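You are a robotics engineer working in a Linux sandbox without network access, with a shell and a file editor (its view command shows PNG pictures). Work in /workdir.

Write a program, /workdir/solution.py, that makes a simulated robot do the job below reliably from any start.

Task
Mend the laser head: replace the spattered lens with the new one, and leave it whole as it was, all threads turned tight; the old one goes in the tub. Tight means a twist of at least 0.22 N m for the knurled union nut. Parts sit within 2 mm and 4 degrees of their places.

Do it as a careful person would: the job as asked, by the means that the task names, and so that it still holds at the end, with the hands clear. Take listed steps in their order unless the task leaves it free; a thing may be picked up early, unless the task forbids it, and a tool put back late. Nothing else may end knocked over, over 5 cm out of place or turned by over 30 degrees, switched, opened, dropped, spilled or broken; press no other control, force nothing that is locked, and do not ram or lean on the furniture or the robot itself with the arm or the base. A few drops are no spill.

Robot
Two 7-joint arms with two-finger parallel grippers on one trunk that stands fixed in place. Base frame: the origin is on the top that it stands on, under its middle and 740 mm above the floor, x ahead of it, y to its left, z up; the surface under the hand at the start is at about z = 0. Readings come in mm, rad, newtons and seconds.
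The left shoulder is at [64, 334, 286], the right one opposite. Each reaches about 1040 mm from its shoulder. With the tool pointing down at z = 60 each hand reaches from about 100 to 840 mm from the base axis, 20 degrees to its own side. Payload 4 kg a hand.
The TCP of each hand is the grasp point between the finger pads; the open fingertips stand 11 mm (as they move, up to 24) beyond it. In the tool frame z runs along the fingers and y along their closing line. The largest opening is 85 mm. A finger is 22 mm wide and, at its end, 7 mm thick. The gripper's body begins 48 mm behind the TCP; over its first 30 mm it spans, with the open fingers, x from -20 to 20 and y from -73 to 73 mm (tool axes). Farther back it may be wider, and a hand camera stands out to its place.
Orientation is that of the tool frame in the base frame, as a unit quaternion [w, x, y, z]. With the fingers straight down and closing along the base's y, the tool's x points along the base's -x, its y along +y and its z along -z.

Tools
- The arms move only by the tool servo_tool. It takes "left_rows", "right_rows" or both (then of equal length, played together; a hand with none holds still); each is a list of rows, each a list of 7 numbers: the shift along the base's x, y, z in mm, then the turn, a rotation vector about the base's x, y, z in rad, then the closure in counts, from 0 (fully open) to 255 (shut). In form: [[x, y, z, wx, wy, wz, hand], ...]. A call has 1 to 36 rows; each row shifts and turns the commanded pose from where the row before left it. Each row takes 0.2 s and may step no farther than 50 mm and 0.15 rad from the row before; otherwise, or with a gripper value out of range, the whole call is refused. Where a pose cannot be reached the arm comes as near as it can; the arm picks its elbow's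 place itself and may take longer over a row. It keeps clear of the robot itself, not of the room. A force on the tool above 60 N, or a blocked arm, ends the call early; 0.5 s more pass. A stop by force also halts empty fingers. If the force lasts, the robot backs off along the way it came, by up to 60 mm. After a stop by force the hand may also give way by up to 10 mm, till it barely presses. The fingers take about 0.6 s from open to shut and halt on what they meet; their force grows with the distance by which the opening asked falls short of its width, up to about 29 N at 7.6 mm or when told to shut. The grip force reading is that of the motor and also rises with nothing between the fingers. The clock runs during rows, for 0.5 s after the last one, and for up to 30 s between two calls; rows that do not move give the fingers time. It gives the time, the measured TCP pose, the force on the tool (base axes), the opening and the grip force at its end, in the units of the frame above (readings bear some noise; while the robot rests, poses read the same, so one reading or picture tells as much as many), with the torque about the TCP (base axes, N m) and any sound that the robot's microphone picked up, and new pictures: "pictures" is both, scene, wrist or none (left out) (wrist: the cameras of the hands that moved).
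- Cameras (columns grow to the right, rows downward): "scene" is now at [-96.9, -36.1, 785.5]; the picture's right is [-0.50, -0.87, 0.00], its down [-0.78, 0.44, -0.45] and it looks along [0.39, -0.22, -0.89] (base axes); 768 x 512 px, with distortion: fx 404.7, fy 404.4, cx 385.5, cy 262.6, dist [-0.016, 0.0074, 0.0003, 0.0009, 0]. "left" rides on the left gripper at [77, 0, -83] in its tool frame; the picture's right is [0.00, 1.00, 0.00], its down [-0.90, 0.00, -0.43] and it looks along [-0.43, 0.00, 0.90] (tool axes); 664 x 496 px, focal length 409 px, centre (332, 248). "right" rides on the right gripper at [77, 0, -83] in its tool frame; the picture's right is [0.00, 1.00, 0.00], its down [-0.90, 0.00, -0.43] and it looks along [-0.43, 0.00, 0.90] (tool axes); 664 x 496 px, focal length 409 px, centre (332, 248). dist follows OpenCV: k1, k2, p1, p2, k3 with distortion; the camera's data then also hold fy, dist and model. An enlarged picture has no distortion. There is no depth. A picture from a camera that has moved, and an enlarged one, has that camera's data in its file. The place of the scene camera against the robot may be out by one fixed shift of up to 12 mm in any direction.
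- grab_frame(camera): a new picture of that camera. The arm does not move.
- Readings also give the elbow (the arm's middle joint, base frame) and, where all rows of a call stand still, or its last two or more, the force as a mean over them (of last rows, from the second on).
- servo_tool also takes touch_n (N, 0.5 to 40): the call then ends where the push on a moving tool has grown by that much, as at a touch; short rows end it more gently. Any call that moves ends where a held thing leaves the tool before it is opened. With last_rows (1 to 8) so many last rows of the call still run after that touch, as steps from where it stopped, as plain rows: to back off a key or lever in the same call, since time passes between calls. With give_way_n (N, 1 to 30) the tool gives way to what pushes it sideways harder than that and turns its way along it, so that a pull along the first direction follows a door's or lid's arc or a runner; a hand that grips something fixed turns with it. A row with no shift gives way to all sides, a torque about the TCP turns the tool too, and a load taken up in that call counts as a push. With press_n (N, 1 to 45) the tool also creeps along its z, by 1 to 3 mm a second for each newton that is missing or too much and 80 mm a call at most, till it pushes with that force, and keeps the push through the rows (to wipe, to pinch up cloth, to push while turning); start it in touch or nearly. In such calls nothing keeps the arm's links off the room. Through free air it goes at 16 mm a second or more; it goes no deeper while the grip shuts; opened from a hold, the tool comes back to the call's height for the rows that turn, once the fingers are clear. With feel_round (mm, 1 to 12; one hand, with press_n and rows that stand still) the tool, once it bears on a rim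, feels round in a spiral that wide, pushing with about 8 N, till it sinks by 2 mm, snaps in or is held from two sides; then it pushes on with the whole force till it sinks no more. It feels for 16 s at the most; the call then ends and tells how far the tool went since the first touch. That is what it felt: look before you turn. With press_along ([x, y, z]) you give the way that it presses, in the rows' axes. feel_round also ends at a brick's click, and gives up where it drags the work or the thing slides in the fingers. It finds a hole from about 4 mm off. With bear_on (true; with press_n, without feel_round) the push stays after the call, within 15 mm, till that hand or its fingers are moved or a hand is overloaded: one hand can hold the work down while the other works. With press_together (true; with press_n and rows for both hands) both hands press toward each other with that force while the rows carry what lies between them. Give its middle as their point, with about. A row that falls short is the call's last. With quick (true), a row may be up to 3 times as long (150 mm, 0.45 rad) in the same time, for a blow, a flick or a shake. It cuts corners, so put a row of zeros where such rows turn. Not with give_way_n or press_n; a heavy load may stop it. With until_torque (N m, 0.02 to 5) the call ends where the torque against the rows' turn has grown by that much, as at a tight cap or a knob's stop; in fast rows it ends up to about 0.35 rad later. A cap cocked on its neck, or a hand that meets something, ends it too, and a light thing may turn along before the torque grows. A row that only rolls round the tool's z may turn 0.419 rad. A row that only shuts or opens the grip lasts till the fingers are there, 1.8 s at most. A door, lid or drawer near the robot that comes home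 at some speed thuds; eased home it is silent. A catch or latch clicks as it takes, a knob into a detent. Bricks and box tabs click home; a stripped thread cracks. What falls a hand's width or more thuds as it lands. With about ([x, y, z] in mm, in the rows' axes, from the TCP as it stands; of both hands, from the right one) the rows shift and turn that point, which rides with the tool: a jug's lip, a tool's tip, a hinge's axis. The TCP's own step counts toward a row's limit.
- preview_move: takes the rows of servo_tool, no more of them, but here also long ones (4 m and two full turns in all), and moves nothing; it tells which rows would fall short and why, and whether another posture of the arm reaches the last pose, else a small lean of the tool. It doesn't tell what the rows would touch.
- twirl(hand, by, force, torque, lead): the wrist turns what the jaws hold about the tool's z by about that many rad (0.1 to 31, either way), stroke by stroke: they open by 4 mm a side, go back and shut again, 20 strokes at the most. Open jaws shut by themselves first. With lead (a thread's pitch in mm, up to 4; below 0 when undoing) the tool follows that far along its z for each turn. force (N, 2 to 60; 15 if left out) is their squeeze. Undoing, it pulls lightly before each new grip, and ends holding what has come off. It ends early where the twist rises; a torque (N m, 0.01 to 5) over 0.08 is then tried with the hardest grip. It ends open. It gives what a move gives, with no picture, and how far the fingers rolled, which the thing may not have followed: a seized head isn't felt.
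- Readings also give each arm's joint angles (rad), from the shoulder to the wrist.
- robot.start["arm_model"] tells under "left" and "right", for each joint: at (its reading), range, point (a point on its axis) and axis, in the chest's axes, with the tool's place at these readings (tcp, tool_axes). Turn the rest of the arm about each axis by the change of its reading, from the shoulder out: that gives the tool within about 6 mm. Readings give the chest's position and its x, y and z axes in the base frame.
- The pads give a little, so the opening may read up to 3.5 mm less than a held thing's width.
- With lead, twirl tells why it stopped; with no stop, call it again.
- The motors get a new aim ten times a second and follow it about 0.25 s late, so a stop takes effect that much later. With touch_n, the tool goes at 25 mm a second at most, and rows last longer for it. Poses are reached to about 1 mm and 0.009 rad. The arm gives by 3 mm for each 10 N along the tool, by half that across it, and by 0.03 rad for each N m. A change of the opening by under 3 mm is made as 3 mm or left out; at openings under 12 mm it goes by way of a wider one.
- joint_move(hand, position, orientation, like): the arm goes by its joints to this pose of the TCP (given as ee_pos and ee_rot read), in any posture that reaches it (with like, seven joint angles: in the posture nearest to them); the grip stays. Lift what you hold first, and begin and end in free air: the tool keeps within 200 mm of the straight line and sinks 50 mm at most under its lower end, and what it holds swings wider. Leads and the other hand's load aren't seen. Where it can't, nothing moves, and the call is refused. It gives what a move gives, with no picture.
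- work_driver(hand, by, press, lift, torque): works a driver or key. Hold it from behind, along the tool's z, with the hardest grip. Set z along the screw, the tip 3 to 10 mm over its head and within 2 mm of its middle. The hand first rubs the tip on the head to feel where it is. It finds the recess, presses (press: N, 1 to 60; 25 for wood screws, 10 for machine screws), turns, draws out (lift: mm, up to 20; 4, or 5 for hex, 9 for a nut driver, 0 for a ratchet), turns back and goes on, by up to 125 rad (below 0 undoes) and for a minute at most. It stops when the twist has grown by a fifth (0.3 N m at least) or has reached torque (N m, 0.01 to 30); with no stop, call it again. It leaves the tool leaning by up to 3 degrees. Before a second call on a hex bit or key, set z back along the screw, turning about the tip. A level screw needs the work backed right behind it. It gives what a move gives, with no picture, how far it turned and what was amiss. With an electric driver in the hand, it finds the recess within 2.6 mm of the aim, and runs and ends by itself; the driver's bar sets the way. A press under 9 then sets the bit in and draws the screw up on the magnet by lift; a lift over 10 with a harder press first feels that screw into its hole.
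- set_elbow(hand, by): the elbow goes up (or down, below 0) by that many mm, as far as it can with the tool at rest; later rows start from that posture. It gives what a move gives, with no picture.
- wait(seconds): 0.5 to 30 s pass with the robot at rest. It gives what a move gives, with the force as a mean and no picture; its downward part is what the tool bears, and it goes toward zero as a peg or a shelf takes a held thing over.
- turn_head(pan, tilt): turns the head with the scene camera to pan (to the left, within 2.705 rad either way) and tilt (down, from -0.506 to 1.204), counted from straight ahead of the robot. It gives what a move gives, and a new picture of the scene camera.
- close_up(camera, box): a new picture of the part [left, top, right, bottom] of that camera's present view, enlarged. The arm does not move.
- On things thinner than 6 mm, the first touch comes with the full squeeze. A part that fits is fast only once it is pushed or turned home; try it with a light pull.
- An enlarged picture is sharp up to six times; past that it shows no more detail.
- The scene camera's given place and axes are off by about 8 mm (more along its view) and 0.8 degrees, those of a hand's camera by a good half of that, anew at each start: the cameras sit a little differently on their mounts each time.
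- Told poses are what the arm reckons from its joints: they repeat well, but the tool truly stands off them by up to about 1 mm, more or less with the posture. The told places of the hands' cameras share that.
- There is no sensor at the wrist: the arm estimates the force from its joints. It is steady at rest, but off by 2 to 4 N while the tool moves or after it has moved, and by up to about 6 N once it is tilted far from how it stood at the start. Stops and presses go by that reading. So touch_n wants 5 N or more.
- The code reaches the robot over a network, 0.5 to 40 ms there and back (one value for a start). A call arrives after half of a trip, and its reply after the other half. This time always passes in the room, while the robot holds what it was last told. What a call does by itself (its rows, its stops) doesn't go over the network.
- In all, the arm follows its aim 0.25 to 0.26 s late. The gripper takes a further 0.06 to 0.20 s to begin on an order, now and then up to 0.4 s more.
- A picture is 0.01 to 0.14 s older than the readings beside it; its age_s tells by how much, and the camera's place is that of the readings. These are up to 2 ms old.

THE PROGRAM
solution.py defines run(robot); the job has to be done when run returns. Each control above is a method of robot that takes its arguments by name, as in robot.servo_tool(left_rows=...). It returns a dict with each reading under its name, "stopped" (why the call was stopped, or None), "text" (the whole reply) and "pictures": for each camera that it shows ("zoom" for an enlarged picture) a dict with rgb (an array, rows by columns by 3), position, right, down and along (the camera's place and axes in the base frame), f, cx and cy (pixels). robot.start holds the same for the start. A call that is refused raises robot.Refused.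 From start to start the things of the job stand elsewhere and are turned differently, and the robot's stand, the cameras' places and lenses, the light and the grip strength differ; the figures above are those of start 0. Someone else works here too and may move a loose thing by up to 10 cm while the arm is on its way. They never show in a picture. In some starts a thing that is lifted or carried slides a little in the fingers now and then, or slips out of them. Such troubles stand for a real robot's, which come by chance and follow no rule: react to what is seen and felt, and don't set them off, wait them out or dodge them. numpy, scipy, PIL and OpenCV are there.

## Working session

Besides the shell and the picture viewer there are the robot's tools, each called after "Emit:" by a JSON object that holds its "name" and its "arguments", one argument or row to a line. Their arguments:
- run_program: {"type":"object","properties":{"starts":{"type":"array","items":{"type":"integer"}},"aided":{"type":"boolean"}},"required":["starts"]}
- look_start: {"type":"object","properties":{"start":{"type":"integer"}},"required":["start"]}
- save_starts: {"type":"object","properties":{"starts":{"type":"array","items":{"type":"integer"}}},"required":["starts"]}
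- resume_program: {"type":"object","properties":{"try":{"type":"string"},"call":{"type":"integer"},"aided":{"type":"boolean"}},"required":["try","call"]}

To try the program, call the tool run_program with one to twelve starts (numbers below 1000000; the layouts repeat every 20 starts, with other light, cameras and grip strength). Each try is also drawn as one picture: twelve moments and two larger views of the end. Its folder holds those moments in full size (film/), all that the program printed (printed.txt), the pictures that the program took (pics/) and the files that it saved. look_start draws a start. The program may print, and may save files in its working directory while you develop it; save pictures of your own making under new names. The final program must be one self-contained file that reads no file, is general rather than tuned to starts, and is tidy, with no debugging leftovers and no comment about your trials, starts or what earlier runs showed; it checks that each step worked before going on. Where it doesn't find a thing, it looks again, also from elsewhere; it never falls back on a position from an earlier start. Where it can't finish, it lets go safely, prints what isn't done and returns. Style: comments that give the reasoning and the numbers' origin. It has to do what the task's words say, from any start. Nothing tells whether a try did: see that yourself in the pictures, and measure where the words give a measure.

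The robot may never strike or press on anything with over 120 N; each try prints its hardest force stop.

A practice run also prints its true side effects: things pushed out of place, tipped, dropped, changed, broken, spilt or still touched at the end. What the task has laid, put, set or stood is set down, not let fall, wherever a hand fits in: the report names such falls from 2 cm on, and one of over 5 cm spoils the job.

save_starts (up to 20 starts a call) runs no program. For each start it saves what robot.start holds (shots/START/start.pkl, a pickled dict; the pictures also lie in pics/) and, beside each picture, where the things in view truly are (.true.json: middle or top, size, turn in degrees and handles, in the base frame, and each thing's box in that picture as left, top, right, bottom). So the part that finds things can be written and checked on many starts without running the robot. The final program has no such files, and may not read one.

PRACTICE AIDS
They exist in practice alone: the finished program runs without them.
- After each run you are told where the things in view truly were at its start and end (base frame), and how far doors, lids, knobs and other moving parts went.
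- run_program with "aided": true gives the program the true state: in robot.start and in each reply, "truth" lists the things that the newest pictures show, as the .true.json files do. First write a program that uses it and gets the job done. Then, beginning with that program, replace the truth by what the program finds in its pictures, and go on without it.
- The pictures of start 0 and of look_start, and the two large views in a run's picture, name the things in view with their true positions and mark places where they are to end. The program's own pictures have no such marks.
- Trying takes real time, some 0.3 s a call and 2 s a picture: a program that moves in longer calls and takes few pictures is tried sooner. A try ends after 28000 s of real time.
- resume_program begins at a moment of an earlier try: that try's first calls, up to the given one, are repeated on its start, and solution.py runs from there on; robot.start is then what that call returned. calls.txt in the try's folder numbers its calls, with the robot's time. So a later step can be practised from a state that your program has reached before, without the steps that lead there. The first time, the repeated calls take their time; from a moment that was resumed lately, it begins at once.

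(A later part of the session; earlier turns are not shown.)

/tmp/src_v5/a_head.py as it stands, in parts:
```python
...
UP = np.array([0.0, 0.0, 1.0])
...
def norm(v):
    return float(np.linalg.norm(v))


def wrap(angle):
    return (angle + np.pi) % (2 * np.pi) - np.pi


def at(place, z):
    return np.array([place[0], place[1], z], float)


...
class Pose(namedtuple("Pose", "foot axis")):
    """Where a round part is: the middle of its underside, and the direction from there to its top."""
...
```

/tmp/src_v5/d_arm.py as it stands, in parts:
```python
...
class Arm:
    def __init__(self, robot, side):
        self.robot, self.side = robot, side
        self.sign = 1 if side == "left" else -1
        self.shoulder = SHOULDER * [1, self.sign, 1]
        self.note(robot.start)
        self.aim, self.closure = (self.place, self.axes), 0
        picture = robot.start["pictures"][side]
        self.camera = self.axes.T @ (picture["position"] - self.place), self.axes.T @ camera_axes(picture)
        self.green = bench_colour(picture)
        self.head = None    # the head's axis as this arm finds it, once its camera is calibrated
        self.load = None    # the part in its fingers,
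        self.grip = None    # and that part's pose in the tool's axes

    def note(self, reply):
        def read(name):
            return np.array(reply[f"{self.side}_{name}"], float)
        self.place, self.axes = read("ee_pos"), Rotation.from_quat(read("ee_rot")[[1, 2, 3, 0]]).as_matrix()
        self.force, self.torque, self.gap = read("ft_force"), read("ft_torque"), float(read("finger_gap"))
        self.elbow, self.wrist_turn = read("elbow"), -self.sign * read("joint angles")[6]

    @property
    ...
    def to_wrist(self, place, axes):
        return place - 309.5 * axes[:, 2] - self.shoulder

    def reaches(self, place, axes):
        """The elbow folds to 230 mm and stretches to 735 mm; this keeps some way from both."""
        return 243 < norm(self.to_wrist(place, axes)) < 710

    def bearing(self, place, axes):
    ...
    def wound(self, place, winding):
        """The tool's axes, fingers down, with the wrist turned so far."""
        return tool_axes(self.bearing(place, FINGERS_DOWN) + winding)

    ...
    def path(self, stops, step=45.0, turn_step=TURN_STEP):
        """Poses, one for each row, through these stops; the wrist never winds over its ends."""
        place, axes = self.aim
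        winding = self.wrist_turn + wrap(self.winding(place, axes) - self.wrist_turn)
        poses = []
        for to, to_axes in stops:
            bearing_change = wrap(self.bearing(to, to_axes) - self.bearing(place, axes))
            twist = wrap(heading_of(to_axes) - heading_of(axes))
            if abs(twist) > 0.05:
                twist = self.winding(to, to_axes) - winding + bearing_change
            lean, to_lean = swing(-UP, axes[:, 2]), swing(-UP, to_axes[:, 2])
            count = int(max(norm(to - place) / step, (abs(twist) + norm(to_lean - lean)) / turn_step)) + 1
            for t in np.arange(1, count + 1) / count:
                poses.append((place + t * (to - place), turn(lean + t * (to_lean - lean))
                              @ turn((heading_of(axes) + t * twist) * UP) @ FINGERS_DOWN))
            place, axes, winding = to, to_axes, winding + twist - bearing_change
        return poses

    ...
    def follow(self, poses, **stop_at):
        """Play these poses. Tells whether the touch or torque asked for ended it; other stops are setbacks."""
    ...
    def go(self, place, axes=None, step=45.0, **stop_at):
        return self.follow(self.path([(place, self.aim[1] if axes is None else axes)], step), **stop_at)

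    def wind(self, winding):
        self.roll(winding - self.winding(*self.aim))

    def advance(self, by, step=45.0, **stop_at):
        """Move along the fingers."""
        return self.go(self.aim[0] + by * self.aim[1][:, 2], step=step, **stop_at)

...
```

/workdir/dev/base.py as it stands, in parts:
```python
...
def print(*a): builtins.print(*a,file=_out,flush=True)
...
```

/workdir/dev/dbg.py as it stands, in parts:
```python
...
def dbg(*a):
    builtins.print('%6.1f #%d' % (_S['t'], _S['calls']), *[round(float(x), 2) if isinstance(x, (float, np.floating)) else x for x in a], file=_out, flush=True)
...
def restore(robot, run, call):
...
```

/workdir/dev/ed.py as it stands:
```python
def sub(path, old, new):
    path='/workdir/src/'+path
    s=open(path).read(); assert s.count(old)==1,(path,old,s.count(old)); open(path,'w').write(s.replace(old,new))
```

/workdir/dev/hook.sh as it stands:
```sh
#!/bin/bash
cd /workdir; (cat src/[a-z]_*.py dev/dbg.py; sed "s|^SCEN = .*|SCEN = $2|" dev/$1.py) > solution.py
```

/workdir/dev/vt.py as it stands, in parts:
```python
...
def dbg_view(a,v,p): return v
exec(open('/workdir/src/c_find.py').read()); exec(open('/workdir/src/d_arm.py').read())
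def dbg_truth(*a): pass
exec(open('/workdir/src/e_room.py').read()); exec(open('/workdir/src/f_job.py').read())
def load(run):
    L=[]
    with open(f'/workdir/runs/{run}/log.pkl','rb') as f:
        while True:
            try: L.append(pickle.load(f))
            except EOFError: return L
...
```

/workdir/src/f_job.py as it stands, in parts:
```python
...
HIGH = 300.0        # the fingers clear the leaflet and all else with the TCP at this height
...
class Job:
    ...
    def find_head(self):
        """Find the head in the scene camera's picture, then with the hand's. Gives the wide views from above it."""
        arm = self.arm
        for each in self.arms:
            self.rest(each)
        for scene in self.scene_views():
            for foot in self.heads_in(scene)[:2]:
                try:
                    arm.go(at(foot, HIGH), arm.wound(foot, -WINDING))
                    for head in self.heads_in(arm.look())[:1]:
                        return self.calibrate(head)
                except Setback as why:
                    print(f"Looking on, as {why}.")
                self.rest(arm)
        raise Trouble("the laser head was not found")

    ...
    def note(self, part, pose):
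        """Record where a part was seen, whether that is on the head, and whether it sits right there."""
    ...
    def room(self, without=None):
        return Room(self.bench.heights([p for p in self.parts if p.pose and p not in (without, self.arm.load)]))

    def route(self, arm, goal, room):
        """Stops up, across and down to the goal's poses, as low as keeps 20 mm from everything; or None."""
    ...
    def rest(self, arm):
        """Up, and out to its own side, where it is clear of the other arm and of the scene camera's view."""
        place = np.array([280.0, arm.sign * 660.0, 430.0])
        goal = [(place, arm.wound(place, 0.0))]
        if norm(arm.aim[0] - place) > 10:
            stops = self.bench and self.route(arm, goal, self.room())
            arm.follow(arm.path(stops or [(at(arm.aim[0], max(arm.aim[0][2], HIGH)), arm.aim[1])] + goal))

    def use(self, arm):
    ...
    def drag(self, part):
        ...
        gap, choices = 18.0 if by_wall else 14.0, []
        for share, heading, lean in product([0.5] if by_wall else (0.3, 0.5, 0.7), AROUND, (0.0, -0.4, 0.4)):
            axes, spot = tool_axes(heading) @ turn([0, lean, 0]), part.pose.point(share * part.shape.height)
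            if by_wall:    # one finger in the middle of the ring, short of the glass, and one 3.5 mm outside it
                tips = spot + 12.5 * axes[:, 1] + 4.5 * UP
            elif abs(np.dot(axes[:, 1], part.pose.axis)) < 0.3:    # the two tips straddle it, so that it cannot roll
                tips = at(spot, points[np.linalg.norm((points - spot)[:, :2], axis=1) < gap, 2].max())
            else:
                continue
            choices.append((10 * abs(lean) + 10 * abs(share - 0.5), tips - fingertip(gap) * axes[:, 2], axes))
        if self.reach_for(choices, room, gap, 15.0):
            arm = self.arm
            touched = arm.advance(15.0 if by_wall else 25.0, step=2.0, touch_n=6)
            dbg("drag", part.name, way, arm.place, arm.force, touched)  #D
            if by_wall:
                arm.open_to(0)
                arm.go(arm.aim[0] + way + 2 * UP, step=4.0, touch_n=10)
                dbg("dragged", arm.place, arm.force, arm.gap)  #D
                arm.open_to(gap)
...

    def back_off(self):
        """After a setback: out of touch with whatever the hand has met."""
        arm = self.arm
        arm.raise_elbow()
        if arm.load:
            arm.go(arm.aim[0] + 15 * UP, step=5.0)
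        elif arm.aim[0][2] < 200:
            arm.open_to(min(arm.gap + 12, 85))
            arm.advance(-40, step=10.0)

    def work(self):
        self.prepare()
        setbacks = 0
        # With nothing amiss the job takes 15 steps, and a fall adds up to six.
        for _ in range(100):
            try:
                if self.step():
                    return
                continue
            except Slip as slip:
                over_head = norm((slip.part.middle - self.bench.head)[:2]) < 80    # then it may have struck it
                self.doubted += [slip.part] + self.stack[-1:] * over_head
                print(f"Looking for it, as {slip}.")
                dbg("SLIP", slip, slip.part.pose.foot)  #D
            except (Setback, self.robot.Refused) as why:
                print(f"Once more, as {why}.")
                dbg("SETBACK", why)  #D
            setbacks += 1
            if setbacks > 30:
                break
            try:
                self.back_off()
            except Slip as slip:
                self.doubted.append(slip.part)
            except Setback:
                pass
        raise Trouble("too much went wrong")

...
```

```bash
cd /workdir && cat > /tmp/e_d.py <<'EOF'
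exec(open('/workdir/dev/ed.py').read())
sub('d_arm.py', '''        """The elbow folds to 230 mm and stretches to 735 mm; this keeps some way from both."""
        return 243 < norm(self.to_wrist(place, axes)) < 710
''', '''        """The elbow folds to 230 mm and stretches to 735 mm; this keeps some way from both, and from the mast."""
        wrist = self.to_wrist(place, axes)
        return 243 < norm(wrist) < 710 and (wrist[0] > 0 or self.sign * wrist[1] > -180)
''')
sub('d_arm.py', '''        self.aim, self.closure = (self.place, self.axes), 0
''', '''        self.aim, self.closure = (self.place, self.axes), 0
        self.usual_joints = self.joints
''')
sub('d_arm.py', '''        self.elbow, self.wrist_turn = read("elbow"), -self.sign * read("joint angles")[6]
''', '''        self.elbow, self.joints = read("elbow"), read("joint angles")
''')
sub('d_arm.py', '''        winding = self.wrist_turn + wrap(self.winding(place, axes) - self.wrist_turn)
''', '''        wrist_turn = -self.sign * self.joints[6]
        winding = wrist_turn + wrap(self.winding(place, axes) - wrist_turn)
''')
sub('d_arm.py', '''    def wind(self, winding):
''', '''    def go_by_joints(self, place, axes):
        """The way out of a posture that no straight move leaves; it swings wide, so it is kept for that."""
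        self.note(self.robot.joint_move(hand=self.side, position=place.tolist(), like=[*self.usual_joints[:6], 0.0],
                                        orientation=Rotation.from_matrix(axes).as_quat()[[3, 0, 1, 2]].tolist()))
        self.aim = self.place, self.axes

    def wind(self, winding):
''')
sub('f_job.py', '''        goal = [(place, arm.wound(place, 0.0))]
        if norm(arm.aim[0] - place) > 10:
            stops = self.bench and self.route(arm, goal, self.room())
            arm.follow(arm.path(stops or [(at(arm.aim[0], max(arm.aim[0][2], HIGH)), arm.aim[1])] + goal))
''', '''        goal = place, arm.wound(place, 0.0)
        if norm(arm.aim[0] - place) > 10:
            stops = self.bench and self.route(arm, [goal], self.room())
            try:
                arm.follow(arm.path(stops or [(at(arm.aim[0], max(arm.aim[0][2], HIGH)), arm.aim[1]), goal]))
            except Setback:
                if arm.load or arm.place[2] < 200:
                    raise
                arm.go_by_joints(*goal)
''')
EOF
python3 /tmp/e_d.py; grep -n "wrist_turn" src/* dev/dbg.py; grep -n "q left\|q right" runs/03[0-5]*/out.txt | head -5 | cut -c1-200
```

```text
src/d_arm.py:112:        wrist_turn = -self.sign * self.joints[6]
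src/d_arm.py:113:        winding = wrist_turn + wrap(self.winding(place, axes) - wrist_turn)
```

```bash
cd /workdir && cat > /tmp/e_e.py <<'EOF'
exec(open('/workdir/dev/ed.py').read())
sub('d_arm.py', '''        self.usual_joints = self.joints
''', '''        self.rested = self.joints    # its posture when it was first taken aside
''')
sub('d_arm.py', "like=[*self.usual_joints[:6], 0.0],", "like=self.rested.tolist(),")
sub('f_job.py', '''            self.rest(each)
''', '''            self.rest(each)
            each.rested = each.joints
''')
sub('f_job.py', '''            except Setback:
                if arm.load or arm.place[2] < 200:
                    raise
''', '''            except Setback as why:
                if isinstance(why, Slip) or arm.place[2] < 200:
                    raise
''')
sub('f_job.py', '''    def back_off(self):
        """After a setback: out of touch with whatever the hand has met."""
''', '''    def back_off(self, afresh):
        """After a setback: out of touch with whatever the hand has met, and after several, into a fresh posture."""
''')
sub('f_job.py', '''            arm.advance(-40, step=10.0)
''', '''            arm.advance(-40, step=10.0)
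        if afresh:
            self.rest(arm)
''')
sub('f_job.py', '''        setbacks = 0
''', '''        setbacks = in_a_row = 0
''')
sub('f_job.py', '''                    return
                continue
''', '''                    return
                in_a_row = 0
                continue
''')
sub('f_job.py', '''            setbacks += 1
''', '''            setbacks, in_a_row = setbacks + 1, in_a_row + 1
''')
sub('f_job.py', '''                self.back_off()
            except Slip as slip:
                self.doubted.append(slip.part)
            except Setback:
                pass
''', '''                self.back_off(afresh=in_a_row % 4 == 0)
            except Slip as slip:
                self.doubted.append(slip.part)
            except (Setback, self.robot.Refused):
                pass
''')
EOF
python3 /tmp/e_e.py
cat > dev/x10.py <<'EOF'
SCEN = None
def _run(robot):
    job = restore(robot, '024_start3', 176); arm = job.arm
    dbg('joints', arm.joints, arm.place)
    arm.rested = np.array(SCEN)
    try:
        job.rest(arm)
    except Setback as why: dbg('rest failed', why)
    dbg('joints', arm.joints, arm.place, arm.winding(*arm.aim), arm.elbow)
    arm.go(np.array([280., 100, 300]), arm.wound(np.array([280., 100, 300]), 1.0))
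    dbg('joints', arm.joints, arm.place, arm.winding(*arm.aim), arm.elbow)
EOF
grep -n "DONE" runs/035_start3/out.txt | cut -c1-50; tail -3 runs/035_start3/calls.txt | cut -c1-200; head -3 runs/036_start3/calls.txt | cut -c1-200; sed -n '250,256p' runs/036_start3/calls.txt | cut -c1-200
```

```text
376: 611.8 #216 DONE ['the new lens is not in its 
390 606.7 s close_up
391 607.1 s preview_move
392 611.8 s servo_tool
1 6.8 s servo_tool
2 13.5 s servo_tool
3 13.5 s grab_frame
250 427.5 s servo_tool
251 429.0 s servo_tool
252 429.0 s close_up
253 430.2 s servo_tool
254 430.4 s preview_move
255 430.4 s preview_move
256 430.5 s preview_move
```

```bash
cd /workdir && cat > dev/x10.py <<'EOF'
SCEN = None
def _run(robot):
    job = restore(robot, '024_start3', 176); arm = job.arm
    arm.aim = arm.place, arm.axes; job.nozzle.pose = Pose(np.array([140., -84, 0]), UP)
    dbg('joints', arm.joints, arm.place, 'right', job.arms[1].joints, job.arms[1].place)
    arm.rested = job.arms[1].joints * [-1, 1, -1, 1, -1, 1, -1]
    try:
        job.rest(arm)
    except Setback as why: dbg('rest failed', why)
    dbg('joints', arm.joints, arm.place, arm.winding(*arm.aim), arm.elbow)
    arm.go(np.array([280., 100, 300]), arm.wound(np.array([280., 100, 300]), 1.0))
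    dbg('joints', arm.joints, arm.place, arm.winding(*arm.aim), arm.elbow)
EOF
dev/hook.sh x10 None
```

```text
(no output)
```

Emit:
{"name": "resume_program", "arguments": {
  "try": "036_start3",
  "call": 253,
  "aided": true
}}

```text
start 3: the program ran to its end; ended at 446 s after 9 calls; force stops 0; side effects: none; picture: runs/037_start3/film.png
truly, at the start (base frame, mm): new lens middle [198.0, 261.0, 14.0], turned -21.0 degrees; welding nozzle middle [275.0, 100.0, 150.0], turned -90.0 degrees; knurled union nut middle [275.0, 100.0, 114.0], turned -90.0 degrees; used tub top [275.0, -85.0, 4.0], turned -90.0 degrees; laser head leaflet middle [486.0, 160.0, 133.0], turned -86.0 degrees; optics pad middle [232.0, 258.0, 3.0], turned -55.0 degrees; tub middle [275.0, -85.0, 16.0], turned -90.0 degrees
truly, at the end (base frame, mm): new lens middle [198.0, 261.0, 14.0], turned -21.0 degrees; welding nozzle middle [142.0, -84.0, 42.0], turned 161.0 degrees; knurled union nut middle [135.0, 94.0, 18.0], turned -69.0 degrees; spattered lens middle [275.0, -85.0, 12.0], turned -75.0 degrees; used tub top [275.0, -85.0, 4.0], turned -90.0 degrees; laser head leaflet middle [486.0, 160.0, 133.0], turned -86.0 degrees; optics pad middle [232.0, 258.0, 3.0], turned -55.0 degrees; tub middle [275.0, -85.0, 16.0], turned -90.0 degrees
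```

```bash
cd /workdir && cut -c1-250 runs/037_start3/out.txt | head -30
```

```text
   0.0 #2 leaflet 174 120 4.0
   0.0 #2 joints [ 1.78  1.18 -0.3   1.13  0.78  1.81 -2.77] [  75.1 -122.2   82.2] right [-0.31  0.26  0.95  1.26 -0.21  1.73  0.22] [ 279.8 -660.   429.8]
   0.0 #3    preview: left hand would fall short: row 2, 4, 5, 6, 7, 8, 9 (row 2: the arm would meet the robot's body; short by 52.0 mm and 0.0 rad; another postu
   0.0 #4    preview: left hand would fall short: row 2, 4, 5, 6, 7, 8, 9 (row 2: the arm would meet the robot's body; short by 62.0 mm and 0.0 rad; another postu
   0.0 #5    preview: left hand would fall short: row 2 (row 2: the arm would meet the robot's body; short by 62.0 mm and 0.0 rad; another posture of the arm reac
   0.0 #6    preview: left hand would fall short: row 2 (row 2: the arm would meet the robot's body; short by 62.0 mm and 0.0 rad; another posture of the arm reac
 432.4 #7    q left [ 1.77  0.96 -0.34  1.08  0.8   2.04 -2.61] [ -1.9  -7.1 529.9] [74.2, -122.4, 238.2] 24 ["left hand out of reach, approached as far as the arm can: row 4 (row 4: the arm would meet the robot's body; short by 19.0 mm and 0.0 rad)"
 442.3 #8 joints [-0.9   0.2   0.12  1.23 -0.03  1.71  0.03] [279.3 660.  430.2] 0.0 [108.9 400.8 698. ]
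 445.7 #9 joints [-0.17  0.14 -1.09  1.81  0.14  1.27 -1.13] [280.1  99.7 299.9] 1.0 [113.1 347.9 702.8]
```

```bash
cd /workdir && dev/hook.sh x8 "('024_start3',176,[('nozzle',(20,200,24),1.57,1.1),('union nut',(0,200,30),0.0,1.12),('nozzle',(-20,220,24),0.0,1.1),('union nut',(0,220,30),1.0,1.12),('new lens',(0,200,19),0.5,1.12),('nozzle',(0,220,24),-1.0,1.1)])" && sed -i 's/if setbacks > 30:/if setbacks > 7:/' solution.py
cat > dev/br.sh <<'EOF'
#!/bin/bash
# brief log
for d in /workdir/runs/$1*; do echo "== $d"; grep -v "judge\| pic \|elbow\|raised\|the force on the tool changed\|ROUGH\|best left 2.8\|in hand\|spare" $d/out.txt | awk '/preview/{n++; if(n>2) next} !/preview/{if(n>2) print "   (",n,"previews)"; n=0} {print}' | cut -c1-${2:-150}; done
EOF
chmod +x dev/br.sh
```

```text
(no output)
```

Emit:
{"name": "resume_program", "arguments": {
  "try": "024_start3",
  "call": 176,
  "aided": true
}}

```text
start 3: the program ran to its end; ended at 680 s after 259 calls; force stops 0; side effects: none; picture: runs/038_start3/film.png
truly, at the start (base frame, mm): new lens middle [198.0, 261.0, 14.0], turned -21.0 degrees; welding nozzle middle [275.0, 100.0, 150.0], turned -90.0 degrees; knurled union nut middle [275.0, 100.0, 114.0], turned -90.0 degrees; used tub top [275.0, -85.0, 4.0], turned -90.0 degrees; laser head leaflet middle [486.0, 160.0, 133.0], turned -86.0 degrees; optics pad middle [232.0, 258.0, 3.0], turned -55.0 degrees; tub middle [275.0, -85.0, 16.0], turned -90.0 degrees
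truly, at the end (base frame, mm): new lens middle [330.0, 220.0, 8.0], turned -39.0 degrees; welding nozzle middle [139.0, -84.0, 42.0], turned 92.0 degrees; knurled union nut middle [136.0, 94.0, 18.0], turned -92.0 degrees; spattered lens middle [275.0, -85.0, 12.0], turned -75.0 degrees; used tub top [275.0, -85.0, 4.0], turned -90.0 degrees
Not done: the new lens is not in its place on the head; the nozzle is not in its place on the head; the union nut is not in its place on the head; the union nut is not tight.
```

```bash
cd /workdir && dev/br.sh 038 130 | grep -v "GRIP\|SEE" | head -100
```

```text
== /workdir/runs/038_start3
   0.0 #2 leaflet 174 120 4.0
 316.4 #4 best left 2.18 [144.36 -17.59  49.05] 0.1 [ 0.   -0.01 -1.  ] 15
 344.2 #20 ROUND dropped nozzle at [ 20. 200.  24.] -> [ 17.71 137.64  14.  ] 100
 358.4 #32 INSPECT nozzle c [292.54 237.71  13.18] tilt 100.68 sure 0.7 ERR [-0.5 -0.3 -0.8] true tilt 100
 362.4 #34 best left 4.22 [292.55 242.31  33.29] 1.97 [ 0.    0.02 -1.  ] 7
 376.3 #44 best left 47.41 [302.03 420.85  33.58] 1.22 [-0.  0. -1.] 50
 387.2 #51 set down nozzle [301.92 457.39  20.68] [ 0.   -0.99 -0.17] -0.28
 391.2 #56 best left 14.19 [302.44 407.26  27.88] -1.05 [-0.    0.68 -0.74] 2
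 406.3 #66 best left -7.89 [153.85 -75.58  49.08] -1.9 [-0.73 -0.43 -0.54] 22
 422.2 #73 set down nozzle [140. -84.   0.] [-0.  0.  1.] -0.57
 424.6 #76 ROUND ok nozzle 80.4
 426.1 #78 best left 2.14 [135.26  93.56  44.14] 0.02 [ 0.01  0.01 -1.  ] 19
 438.0 #87 hook the left arm finds no way there
 438.0 #88 ROUND dropped union nut at [  0. 200.  30.] -> [-140.29   -6.36   37.  ] 0
 438.0 #90 best left -13.07 [135.84  93.99  44.83] 0.24 [ 0.01 -0.02 -1.  ] 52
 445.4 #95 set down union nut [136.  94.   0.] [-0. -0.  1.] 0.21
 447.6 #98 ROUND ok union nut 9.6
 449.1 #100 best left 2.21 [139.79 -84.11  49.36] -0.09 [ 0.01  0.01 -1.  ] 18
 459.4 #109 hook the left arm finds no way there
 459.4 #110 ROUND dropped nozzle at [-20. 220.  24.] -> [-135.29 -185.36   62.  ] 0
 459.4 #112 best left -11.56 [143.8  -23.27  49.56] -0.21 [ 0.01  0.01 -1.  ] 52
 470.7 #119 set down nozzle [144. -24.   0.] [-0.  0.  1.] 0.51
 473.2 #122 ROUND ok nozzle 13.8
 474.6 #124 best left 2.33 [136.32  93.06  44.82] 0.01 [-0.01  0.02 -1.  ] 19
 487.2 #135    stopped: stopped in row 7 (left hand): the held thing left the tool; the commanded pose is now the measured one
 487.2 #135     heard: thud
 487.2 #135 hook the union nut slipped out of the fingers
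 487.2 #136 ROUND dropped union nut at [  0. 220.  30.] -> [-102.29   48.64   18.  ] 0
 501.9 #148 INSPECT union nut c [172.9  149.82  17.2 ] tilt 0.94 sure 0.83 ERR [-0.1  0.8 -0.8] true tilt 0
 511.7 #152 best right 2.98 [173.32 149.7   44.12] 0.74 [-0.02  0.   -1.  ] 18
 527.4 #162 best right -13.14 [136.25  93.33  43.99] 0.18 [-0.01  0.04 -1.  ] 42
 536.6 #169 set down union nut [136.  94.   0.] [ 0. -0.  1.] -0.07
 539.3 #172 ROUND ok union nut 52.1
 540.4 #174 best right 2.73 [196.09 262.12  31.83] 0.03 [-0.03  0.04 -1.  ] 14
 549.5 #183 hook the right arm finds no way there
 549.5 #184 ROUND dropped new lens at [  0. 200.  19.] -> [-77.84 161.06  34.  ] 0
 549.5 #186 best right -7.23 [329.9  218.47  27.94] -0.06 [-0.01  0.05 -1.  ] 36
 560.4 #193 set down new lens [330. 220.   0.] [ 0. -0.  1.] 0.5
 562.6 #196 ROUND ok new lens 13.1
 570.1 #200 best left 2.1 [144.42 -23.26  49.08] -0.02 [-0.   -0.01 -1.  ] 16
 584.5 #210    preview: left hand would fall short: row 4, 5, 6 (row 4: joint 4 at its end (1 is at the shoulder); short by 49.0 m
 602.3 #217 ROUND dropped nozzle at [  0. 220.  24.] -> [-21.29 262.64  14.  ] 99
 625.0 #231 INSPECT nozzle c [253.96 362.97  13.57] tilt 99.19 sure 0.69 ERR [-0.  -0.  -0.4] true tilt 99
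 628.6 #233 best left 13.79 [251.14 370.33  28.65] 0.82 [ 0.24 -0.62 -0.74] 1
 646.5 #244 best left -7.87 [156.25 -74.71  51.89] -1.91 [-0.75 -0.43 -0.51] 24
 662.2 #249 MOVED laser head leaflet [486. 160. 133.] [496. 163. 133.] 0 hand [189.9 -55.7  74.9]
 665.6 #252 set down nozzle [140. -84.   0.] [ 0. -0.  1.] -1.1
 668.2 #255 ROUND ok nozzle 65.9
 679.6 #259 DONE ['the new lens is not in its place on the head', 'the nozzle is not in its place on the head', 'the union nut is 
```

```bash
cd /workdir && python3 - <<'EOF'
exec(open('/workdir/dev/vt.py').read())
L=load('038_start3')
for i,e in enumerate(L):
    t=[t for t in e['truth'] if 'leaflet' in t['name']]
    if t: print(i,e['t'],e['tag'],e['side'],e['place'].round(),t[0]['centre'],t[0].get('yaw'))
EOF
dev/br.sh 038 170 | sed -n '/584.5/,$p' | head -40
```

```text
0 318.6 look_about left [144. -17. 142.] [486.0, 160.0, 133.0] -86.0
1 319.9 close_view left [144. -17. 119.] [486.0, 160.0, 133.0] -86.0
2 327.2 check_grip left [145. -18.  70.] [486.0, 160.0, 133.0] -86.0
3 349.8 search left [296. 263. 300.] [486.0, 160.0, 133.0] -86.0
4 353.2 close_view left [292. 237. 130.] [486.0, 160.0, 133.0] -86.0
5 358.4 close_view left [291. 236. 130.] [486.0, 160.0, 133.0] -86.0
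6 367.4 look_about left [292. 241. 103.] [486.0, 160.0, 133.0] -86.0
7 369.3 close_view left [292. 241. 104.] [486.0, 160.0, 133.0] -86.0
8 376.3 check_grip left [293. 242.  53.] [486.0, 160.0, 133.0] -86.0
9 380.4 look_about left [301. 422. 128.] [486.0, 160.0, 133.0] -86.0
10 383.9 check_grip left [302. 421.  46.] [486.0, 160.0, 133.0] -86.0
11 389.6 close_view left [302. 421. 103.] [486.0, 160.0, 133.0] -86.0
12 397.7 look_about left [303. 360. 120.] [486.0, 160.0, 133.0] -86.0
13 399.0 close_view left [302. 360.  79.] [486.0, 160.0, 133.0] -86.0
14 406.3 check_grip left [302. 408.  48.] [486.0, 160.0, 133.0] -86.0
15 413.5 look_about left [187. -57. 169.] [486.0, 160.0, 133.0] -86.0
16 418.8 check_grip left [153. -76.  61.] [486.0, 160.0, 133.0] -86.0
17 424.6 close_view left [206. -45.  84.] [486.0, 160.0, 133.0] -86.0
18 430.5 look_about left [134.  93. 115.] [486.0, 160.0, 133.0] -86.0
19 431.7 close_view left [135.  93.  93.] [486.0, 160.0, 133.0] -86.0
20 438.0 check_grip left [135.  93.  65.] [486.0, 160.0, 133.0] -86.0
21 438.0 check_grip left [135.  93.  65.] [486.0, 160.0, 133.0] -86.0
22 442.1 check_grip left [135.  94.  56.] [486.0, 160.0, 133.0] -86.0
23 447.6 close_view left [135.  94.  94.] [486.0, 160.0, 133.0] -86.0
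24 451.2 look_about left [139. -84. 142.] [486.0, 160.0, 133.0] -86.0
25 452.7 close_view left [140. -84. 120.] [486.0, 160.0, 133.0] -86.0
26 459.4 check_grip left [140. -84.  70.] [486.0, 160.0, 133.0] -86.0
27 459.4 check_grip left [140. -84.  70.] [486.0, 160.0, 133.0] -86.0
28 462.3 look_about left [143. -23. 145.] [486.0, 160.0, 133.0] -86.0
29 467.4 check_grip left [144. -23.  62.] [486.0, 160.0, 133.0] -86.0
30 473.2 close_view left [143. -24. 120.] [486.0, 160.0, 133.0] -86.0
31 476.1 look_about left [136.  92. 114.] [486.0, 160.0, 133.0] -86.0
32 477.5 close_view left [137.  92.  93.] [486.0, 160.0, 133.0] -86.0
33 484.2 check_grip left [136.  93.  65.] [486.0, 160.0, 133.0] -86.0
34 491.0 search left [156. 125. 300.] [486.0, 160.0, 133.0] -86.0
35 496.1 close_view left [173. 149. 130.] [486.0, 160.0, 133.0] -86.0
36 501.9 close_view left [172. 149. 130.] [486.0, 160.0, 133.0] -86.0
37 517.7 look_about right [175. 149. 114.] [486.0, 160.0, 133.0] -86.0
38 520.2 close_view right [174. 150.  93.] [486.0, 160.0, 133.0] -86.0
39 527.4 check_grip right [172. 149.  64.] [486.0, 160.0, 133.0] -86.0
40 530.0 look_about right [136.  92. 140.] [486.0, 160.0, 133.0] -86.0
41 533.2 check_grip right [136.  93.  56.] [486.0, 160.0, 133.0] -86.0
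42 539.3 close_view right [136.  91.  93.] [486.0, 160.0, 133.0] -86.0
43 542.0 look_about right [197. 260. 118.] [486.0, 160.0, 133.0] -86.0
44 543.7 close_view right [198. 261.  68.] [486.0, 160.0, 133.0] -86.0
45 549.5 check_grip right [198. 260.  55.] [486.0, 160.0, 133.0] -86.0
46 549.5 check_grip right [198. 260.  55.] [486.0, 160.0, 133.0] -86.0
47 552.9 look_about right [330. 216. 123.] [486.0, 160.0, 133.0] -86.0
48 557.0 check_grip right [330. 218.  40.] [486.0, 160.0, 133.0] -86.0
49 562.6 close_view right [330. 216.  65.] [486.0, 160.0, 133.0] -86.0
50 575.5 look_about left [145. -23. 143.] [486.0, 160.0, 133.0] -86.0
51 577.7 close_view left [145. -24. 119.] [486.0, 160.0, 133.0] -86.0
52 584.5 check_grip left [145. -23.  70.] [486.0, 160.0, 133.0] -86.0
53 612.6 search left [255. 352. 300.] [486.0, 160.0, 133.0] -86.0
54 619.2 close_view left [255. 362. 130.] [486.0, 160.0, 133.0] -86.0
55 625.0 close_view left [254. 362. 130.] [486.0, 160.0, 133.0] -86.0
56 634.4 look_about left [234. 415. 120.] [486.0, 160.0, 133.0] -86.0
57 635.5 close_view left [235. 414.  82.] [486.0, 160.0, 133.0] -86.0
58 642.5 check_grip left [252. 369.  50.] [486.0, 160.0, 133.0] -86.0
59 656.8 look_about left [189. -55. 147.] [486.0, 160.0, 133.0] -86.0
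60 662.2 check_grip left [156. -74.  64.] [496.0, 163.0, 133.0] -88.0
61 668.2 close_view left [207. -44.  81.] [502.0, 165.0, 133.0] -90.0
 584.5 #209 GRIP nozzle c [144.65 -23.64  63.39] tilt 0.08 sure 0.86 ERR [0.6 0.4 0.4] true tilt 0
 584.5 #210    preview: left hand would fall short: row 4, 5, 6 (row 4: joint 4 at its end (1 is at the shoulder); short by 49.0 mm and 0.14 rad; another posture of
 602.3 #217 ROUND dropped nozzle at [  0. 220.  24.] -> [-21.29 262.64  14.  ] 99
 625.0 #231 INSPECT nozzle c [253.96 362.97  13.57] tilt 99.19 sure 0.69 ERR [-0.  -0.  -0.4] true tilt 99
 628.6 #233 best left 13.79 [251.14 370.33  28.65] 0.82 [ 0.24 -0.62 -0.74] 1
 635.5 #237 SEE nozzle c [254.53 361.71  14.13] tilt 97.86 sure 0.65 ERR [ 0.5 -1.3  0.1] true tilt 99
 642.5 #242 GRIP nozzle c [256.44 356.54  32.73] tilt 99.76 sure 0.61 ERR [ 2.4 -6.5 -0.3] true tilt 99
 646.5 #244 best left -7.87 [156.25 -74.71  51.89] -1.91 [-0.75 -0.43 -0.51] 24
 662.2 #249 MOVED laser head leaflet [486. 160. 133.] [496. 163. 133.] 0 hand [189.9 -55.7  74.9]
 662.2 #250 GRIP nozzle c [141.23 -83.08  59.45] tilt 0.57 sure 0.78 ERR [ 0.2 -0.1 -1.6] true tilt 0
 665.6 #252 set down nozzle [140. -84.   0.] [ 0. -0.  1.] -1.1
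 668.2 #255 SEE nozzle c [139.52 -84.07  41.24] tilt 0.68 sure 0.74 ERR [ 0.5 -0.1 -0.8] true tilt 0
 668.2 #255 ROUND ok nozzle 65.9
 679.6 #259 DONE ['the new lens is not in its place on the head', 'the nozzle is not in its place on the head', 'the union nut is not in its place on the head', 'the unio
```

```bash
cd /workdir && python3 - <<'EOF'
import pickle,numpy as np,glob
np.set_printoptions(suppress=True,precision=2,linewidth=200)
s=pickle.load(open(sorted(glob.glob('shots/*/start.pkl'))[0],'rb'))
m=s['arm_model']['left']
print(m if not isinstance(m,dict) else '\n'.join(f'{k}: {v}' for k,v in m.items()))
EOF
grep -h -B0 "elbow left\|best left\|set down" runs/038_start3/out.txt | cut -c1-130 | sed -n '1,14p;/628.6/,$p'
```

```text
at: [0.8512, 0.35954, 0.10908, 0.9259, -0.03979, 1.85738, 2.38133]
range: [[-3.05433, 3.05433], [-2.19911, 2.19911], [-3.05433, 3.05433], [0.03491, 2.53073], [-3.05433, 3.05433], [-2.04204, 2.04204], [-3.05433, 3.05433]]
point: [[60.0, 330.0, -128.3], [64.0, 333.5, 0.0], [117.6, 282.1, 197.0], [162.1, 221.8, 393.7], [302.6, 79.4, 452.5], [376.1, 9.2, 482.5], [376.1, 9.0, 315.0]]
axis: [[0.0, 0.0, -1.0], [0.752, 0.6591, 0.0], [0.2319, -0.2646, 0.9361], [0.6803, 0.7319, 0.0383], [0.695, -0.6609, 0.2833], [0.6891, 0.7247, 0.0001], [0.0005, -0.0003, -1.0]]
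slides: [False, False, False, False, False, False, False]
tcp: [376.1, 9.0, 173.0]
tool_axes: [[-1.0, 0.0, -0.0005], [0.0, 1.0, -0.0003], [0.0005, -0.0003, -1.0]]
 316.4 #4 best left 2.18 [144.36 -17.59  49.05] 0.1 [ 0.   -0.01 -1.  ] 15
--
 327.2 #13 elbow left 60.67 [169.9 145.  647. ]
--
 345.5 #21 elbow left -87.15 [136.9  63.  602. ]
 345.5 #22 best left 2.8 [295.43 262.64 300.  ] 0.8 [ 0.  0. -1.] 1
--
 351.3 #26 best left 2.8 [291.5 236.6 130. ] 0.8 [ 0.  0. -1.] 1
--
 355.0 #30 best left 2.8 [291.5 236.6 130. ] -0.8 [ 0.  0. -1.] 1
--
 362.4 #34 best left 4.22 [292.55 242.31  33.29] 1.97 [ 0.    0.02 -1.  ] 7
--
 376.3 #43 elbow left -81.8 [199.1 192.1 658.1]
 628.6 #233 best left 13.79 [251.14 370.33  28.65] 0.82 [ 0.24 -0.62 -0.74] 1
--
 642.5 #242 elbow left 127.77 [ 80.1 640.1 571.1]
--
 646.5 #244 best left -7.87 [156.25 -74.71  51.89] -1.91 [-0.75 -0.43 -0.51] 24
--
 665.6 #252 set down nozzle [140. -84.   0.] [ 0. -0.  1.] -1.1
--
 668.2 #255 elbow left 278.91 [475.  398.2 284.1]
```

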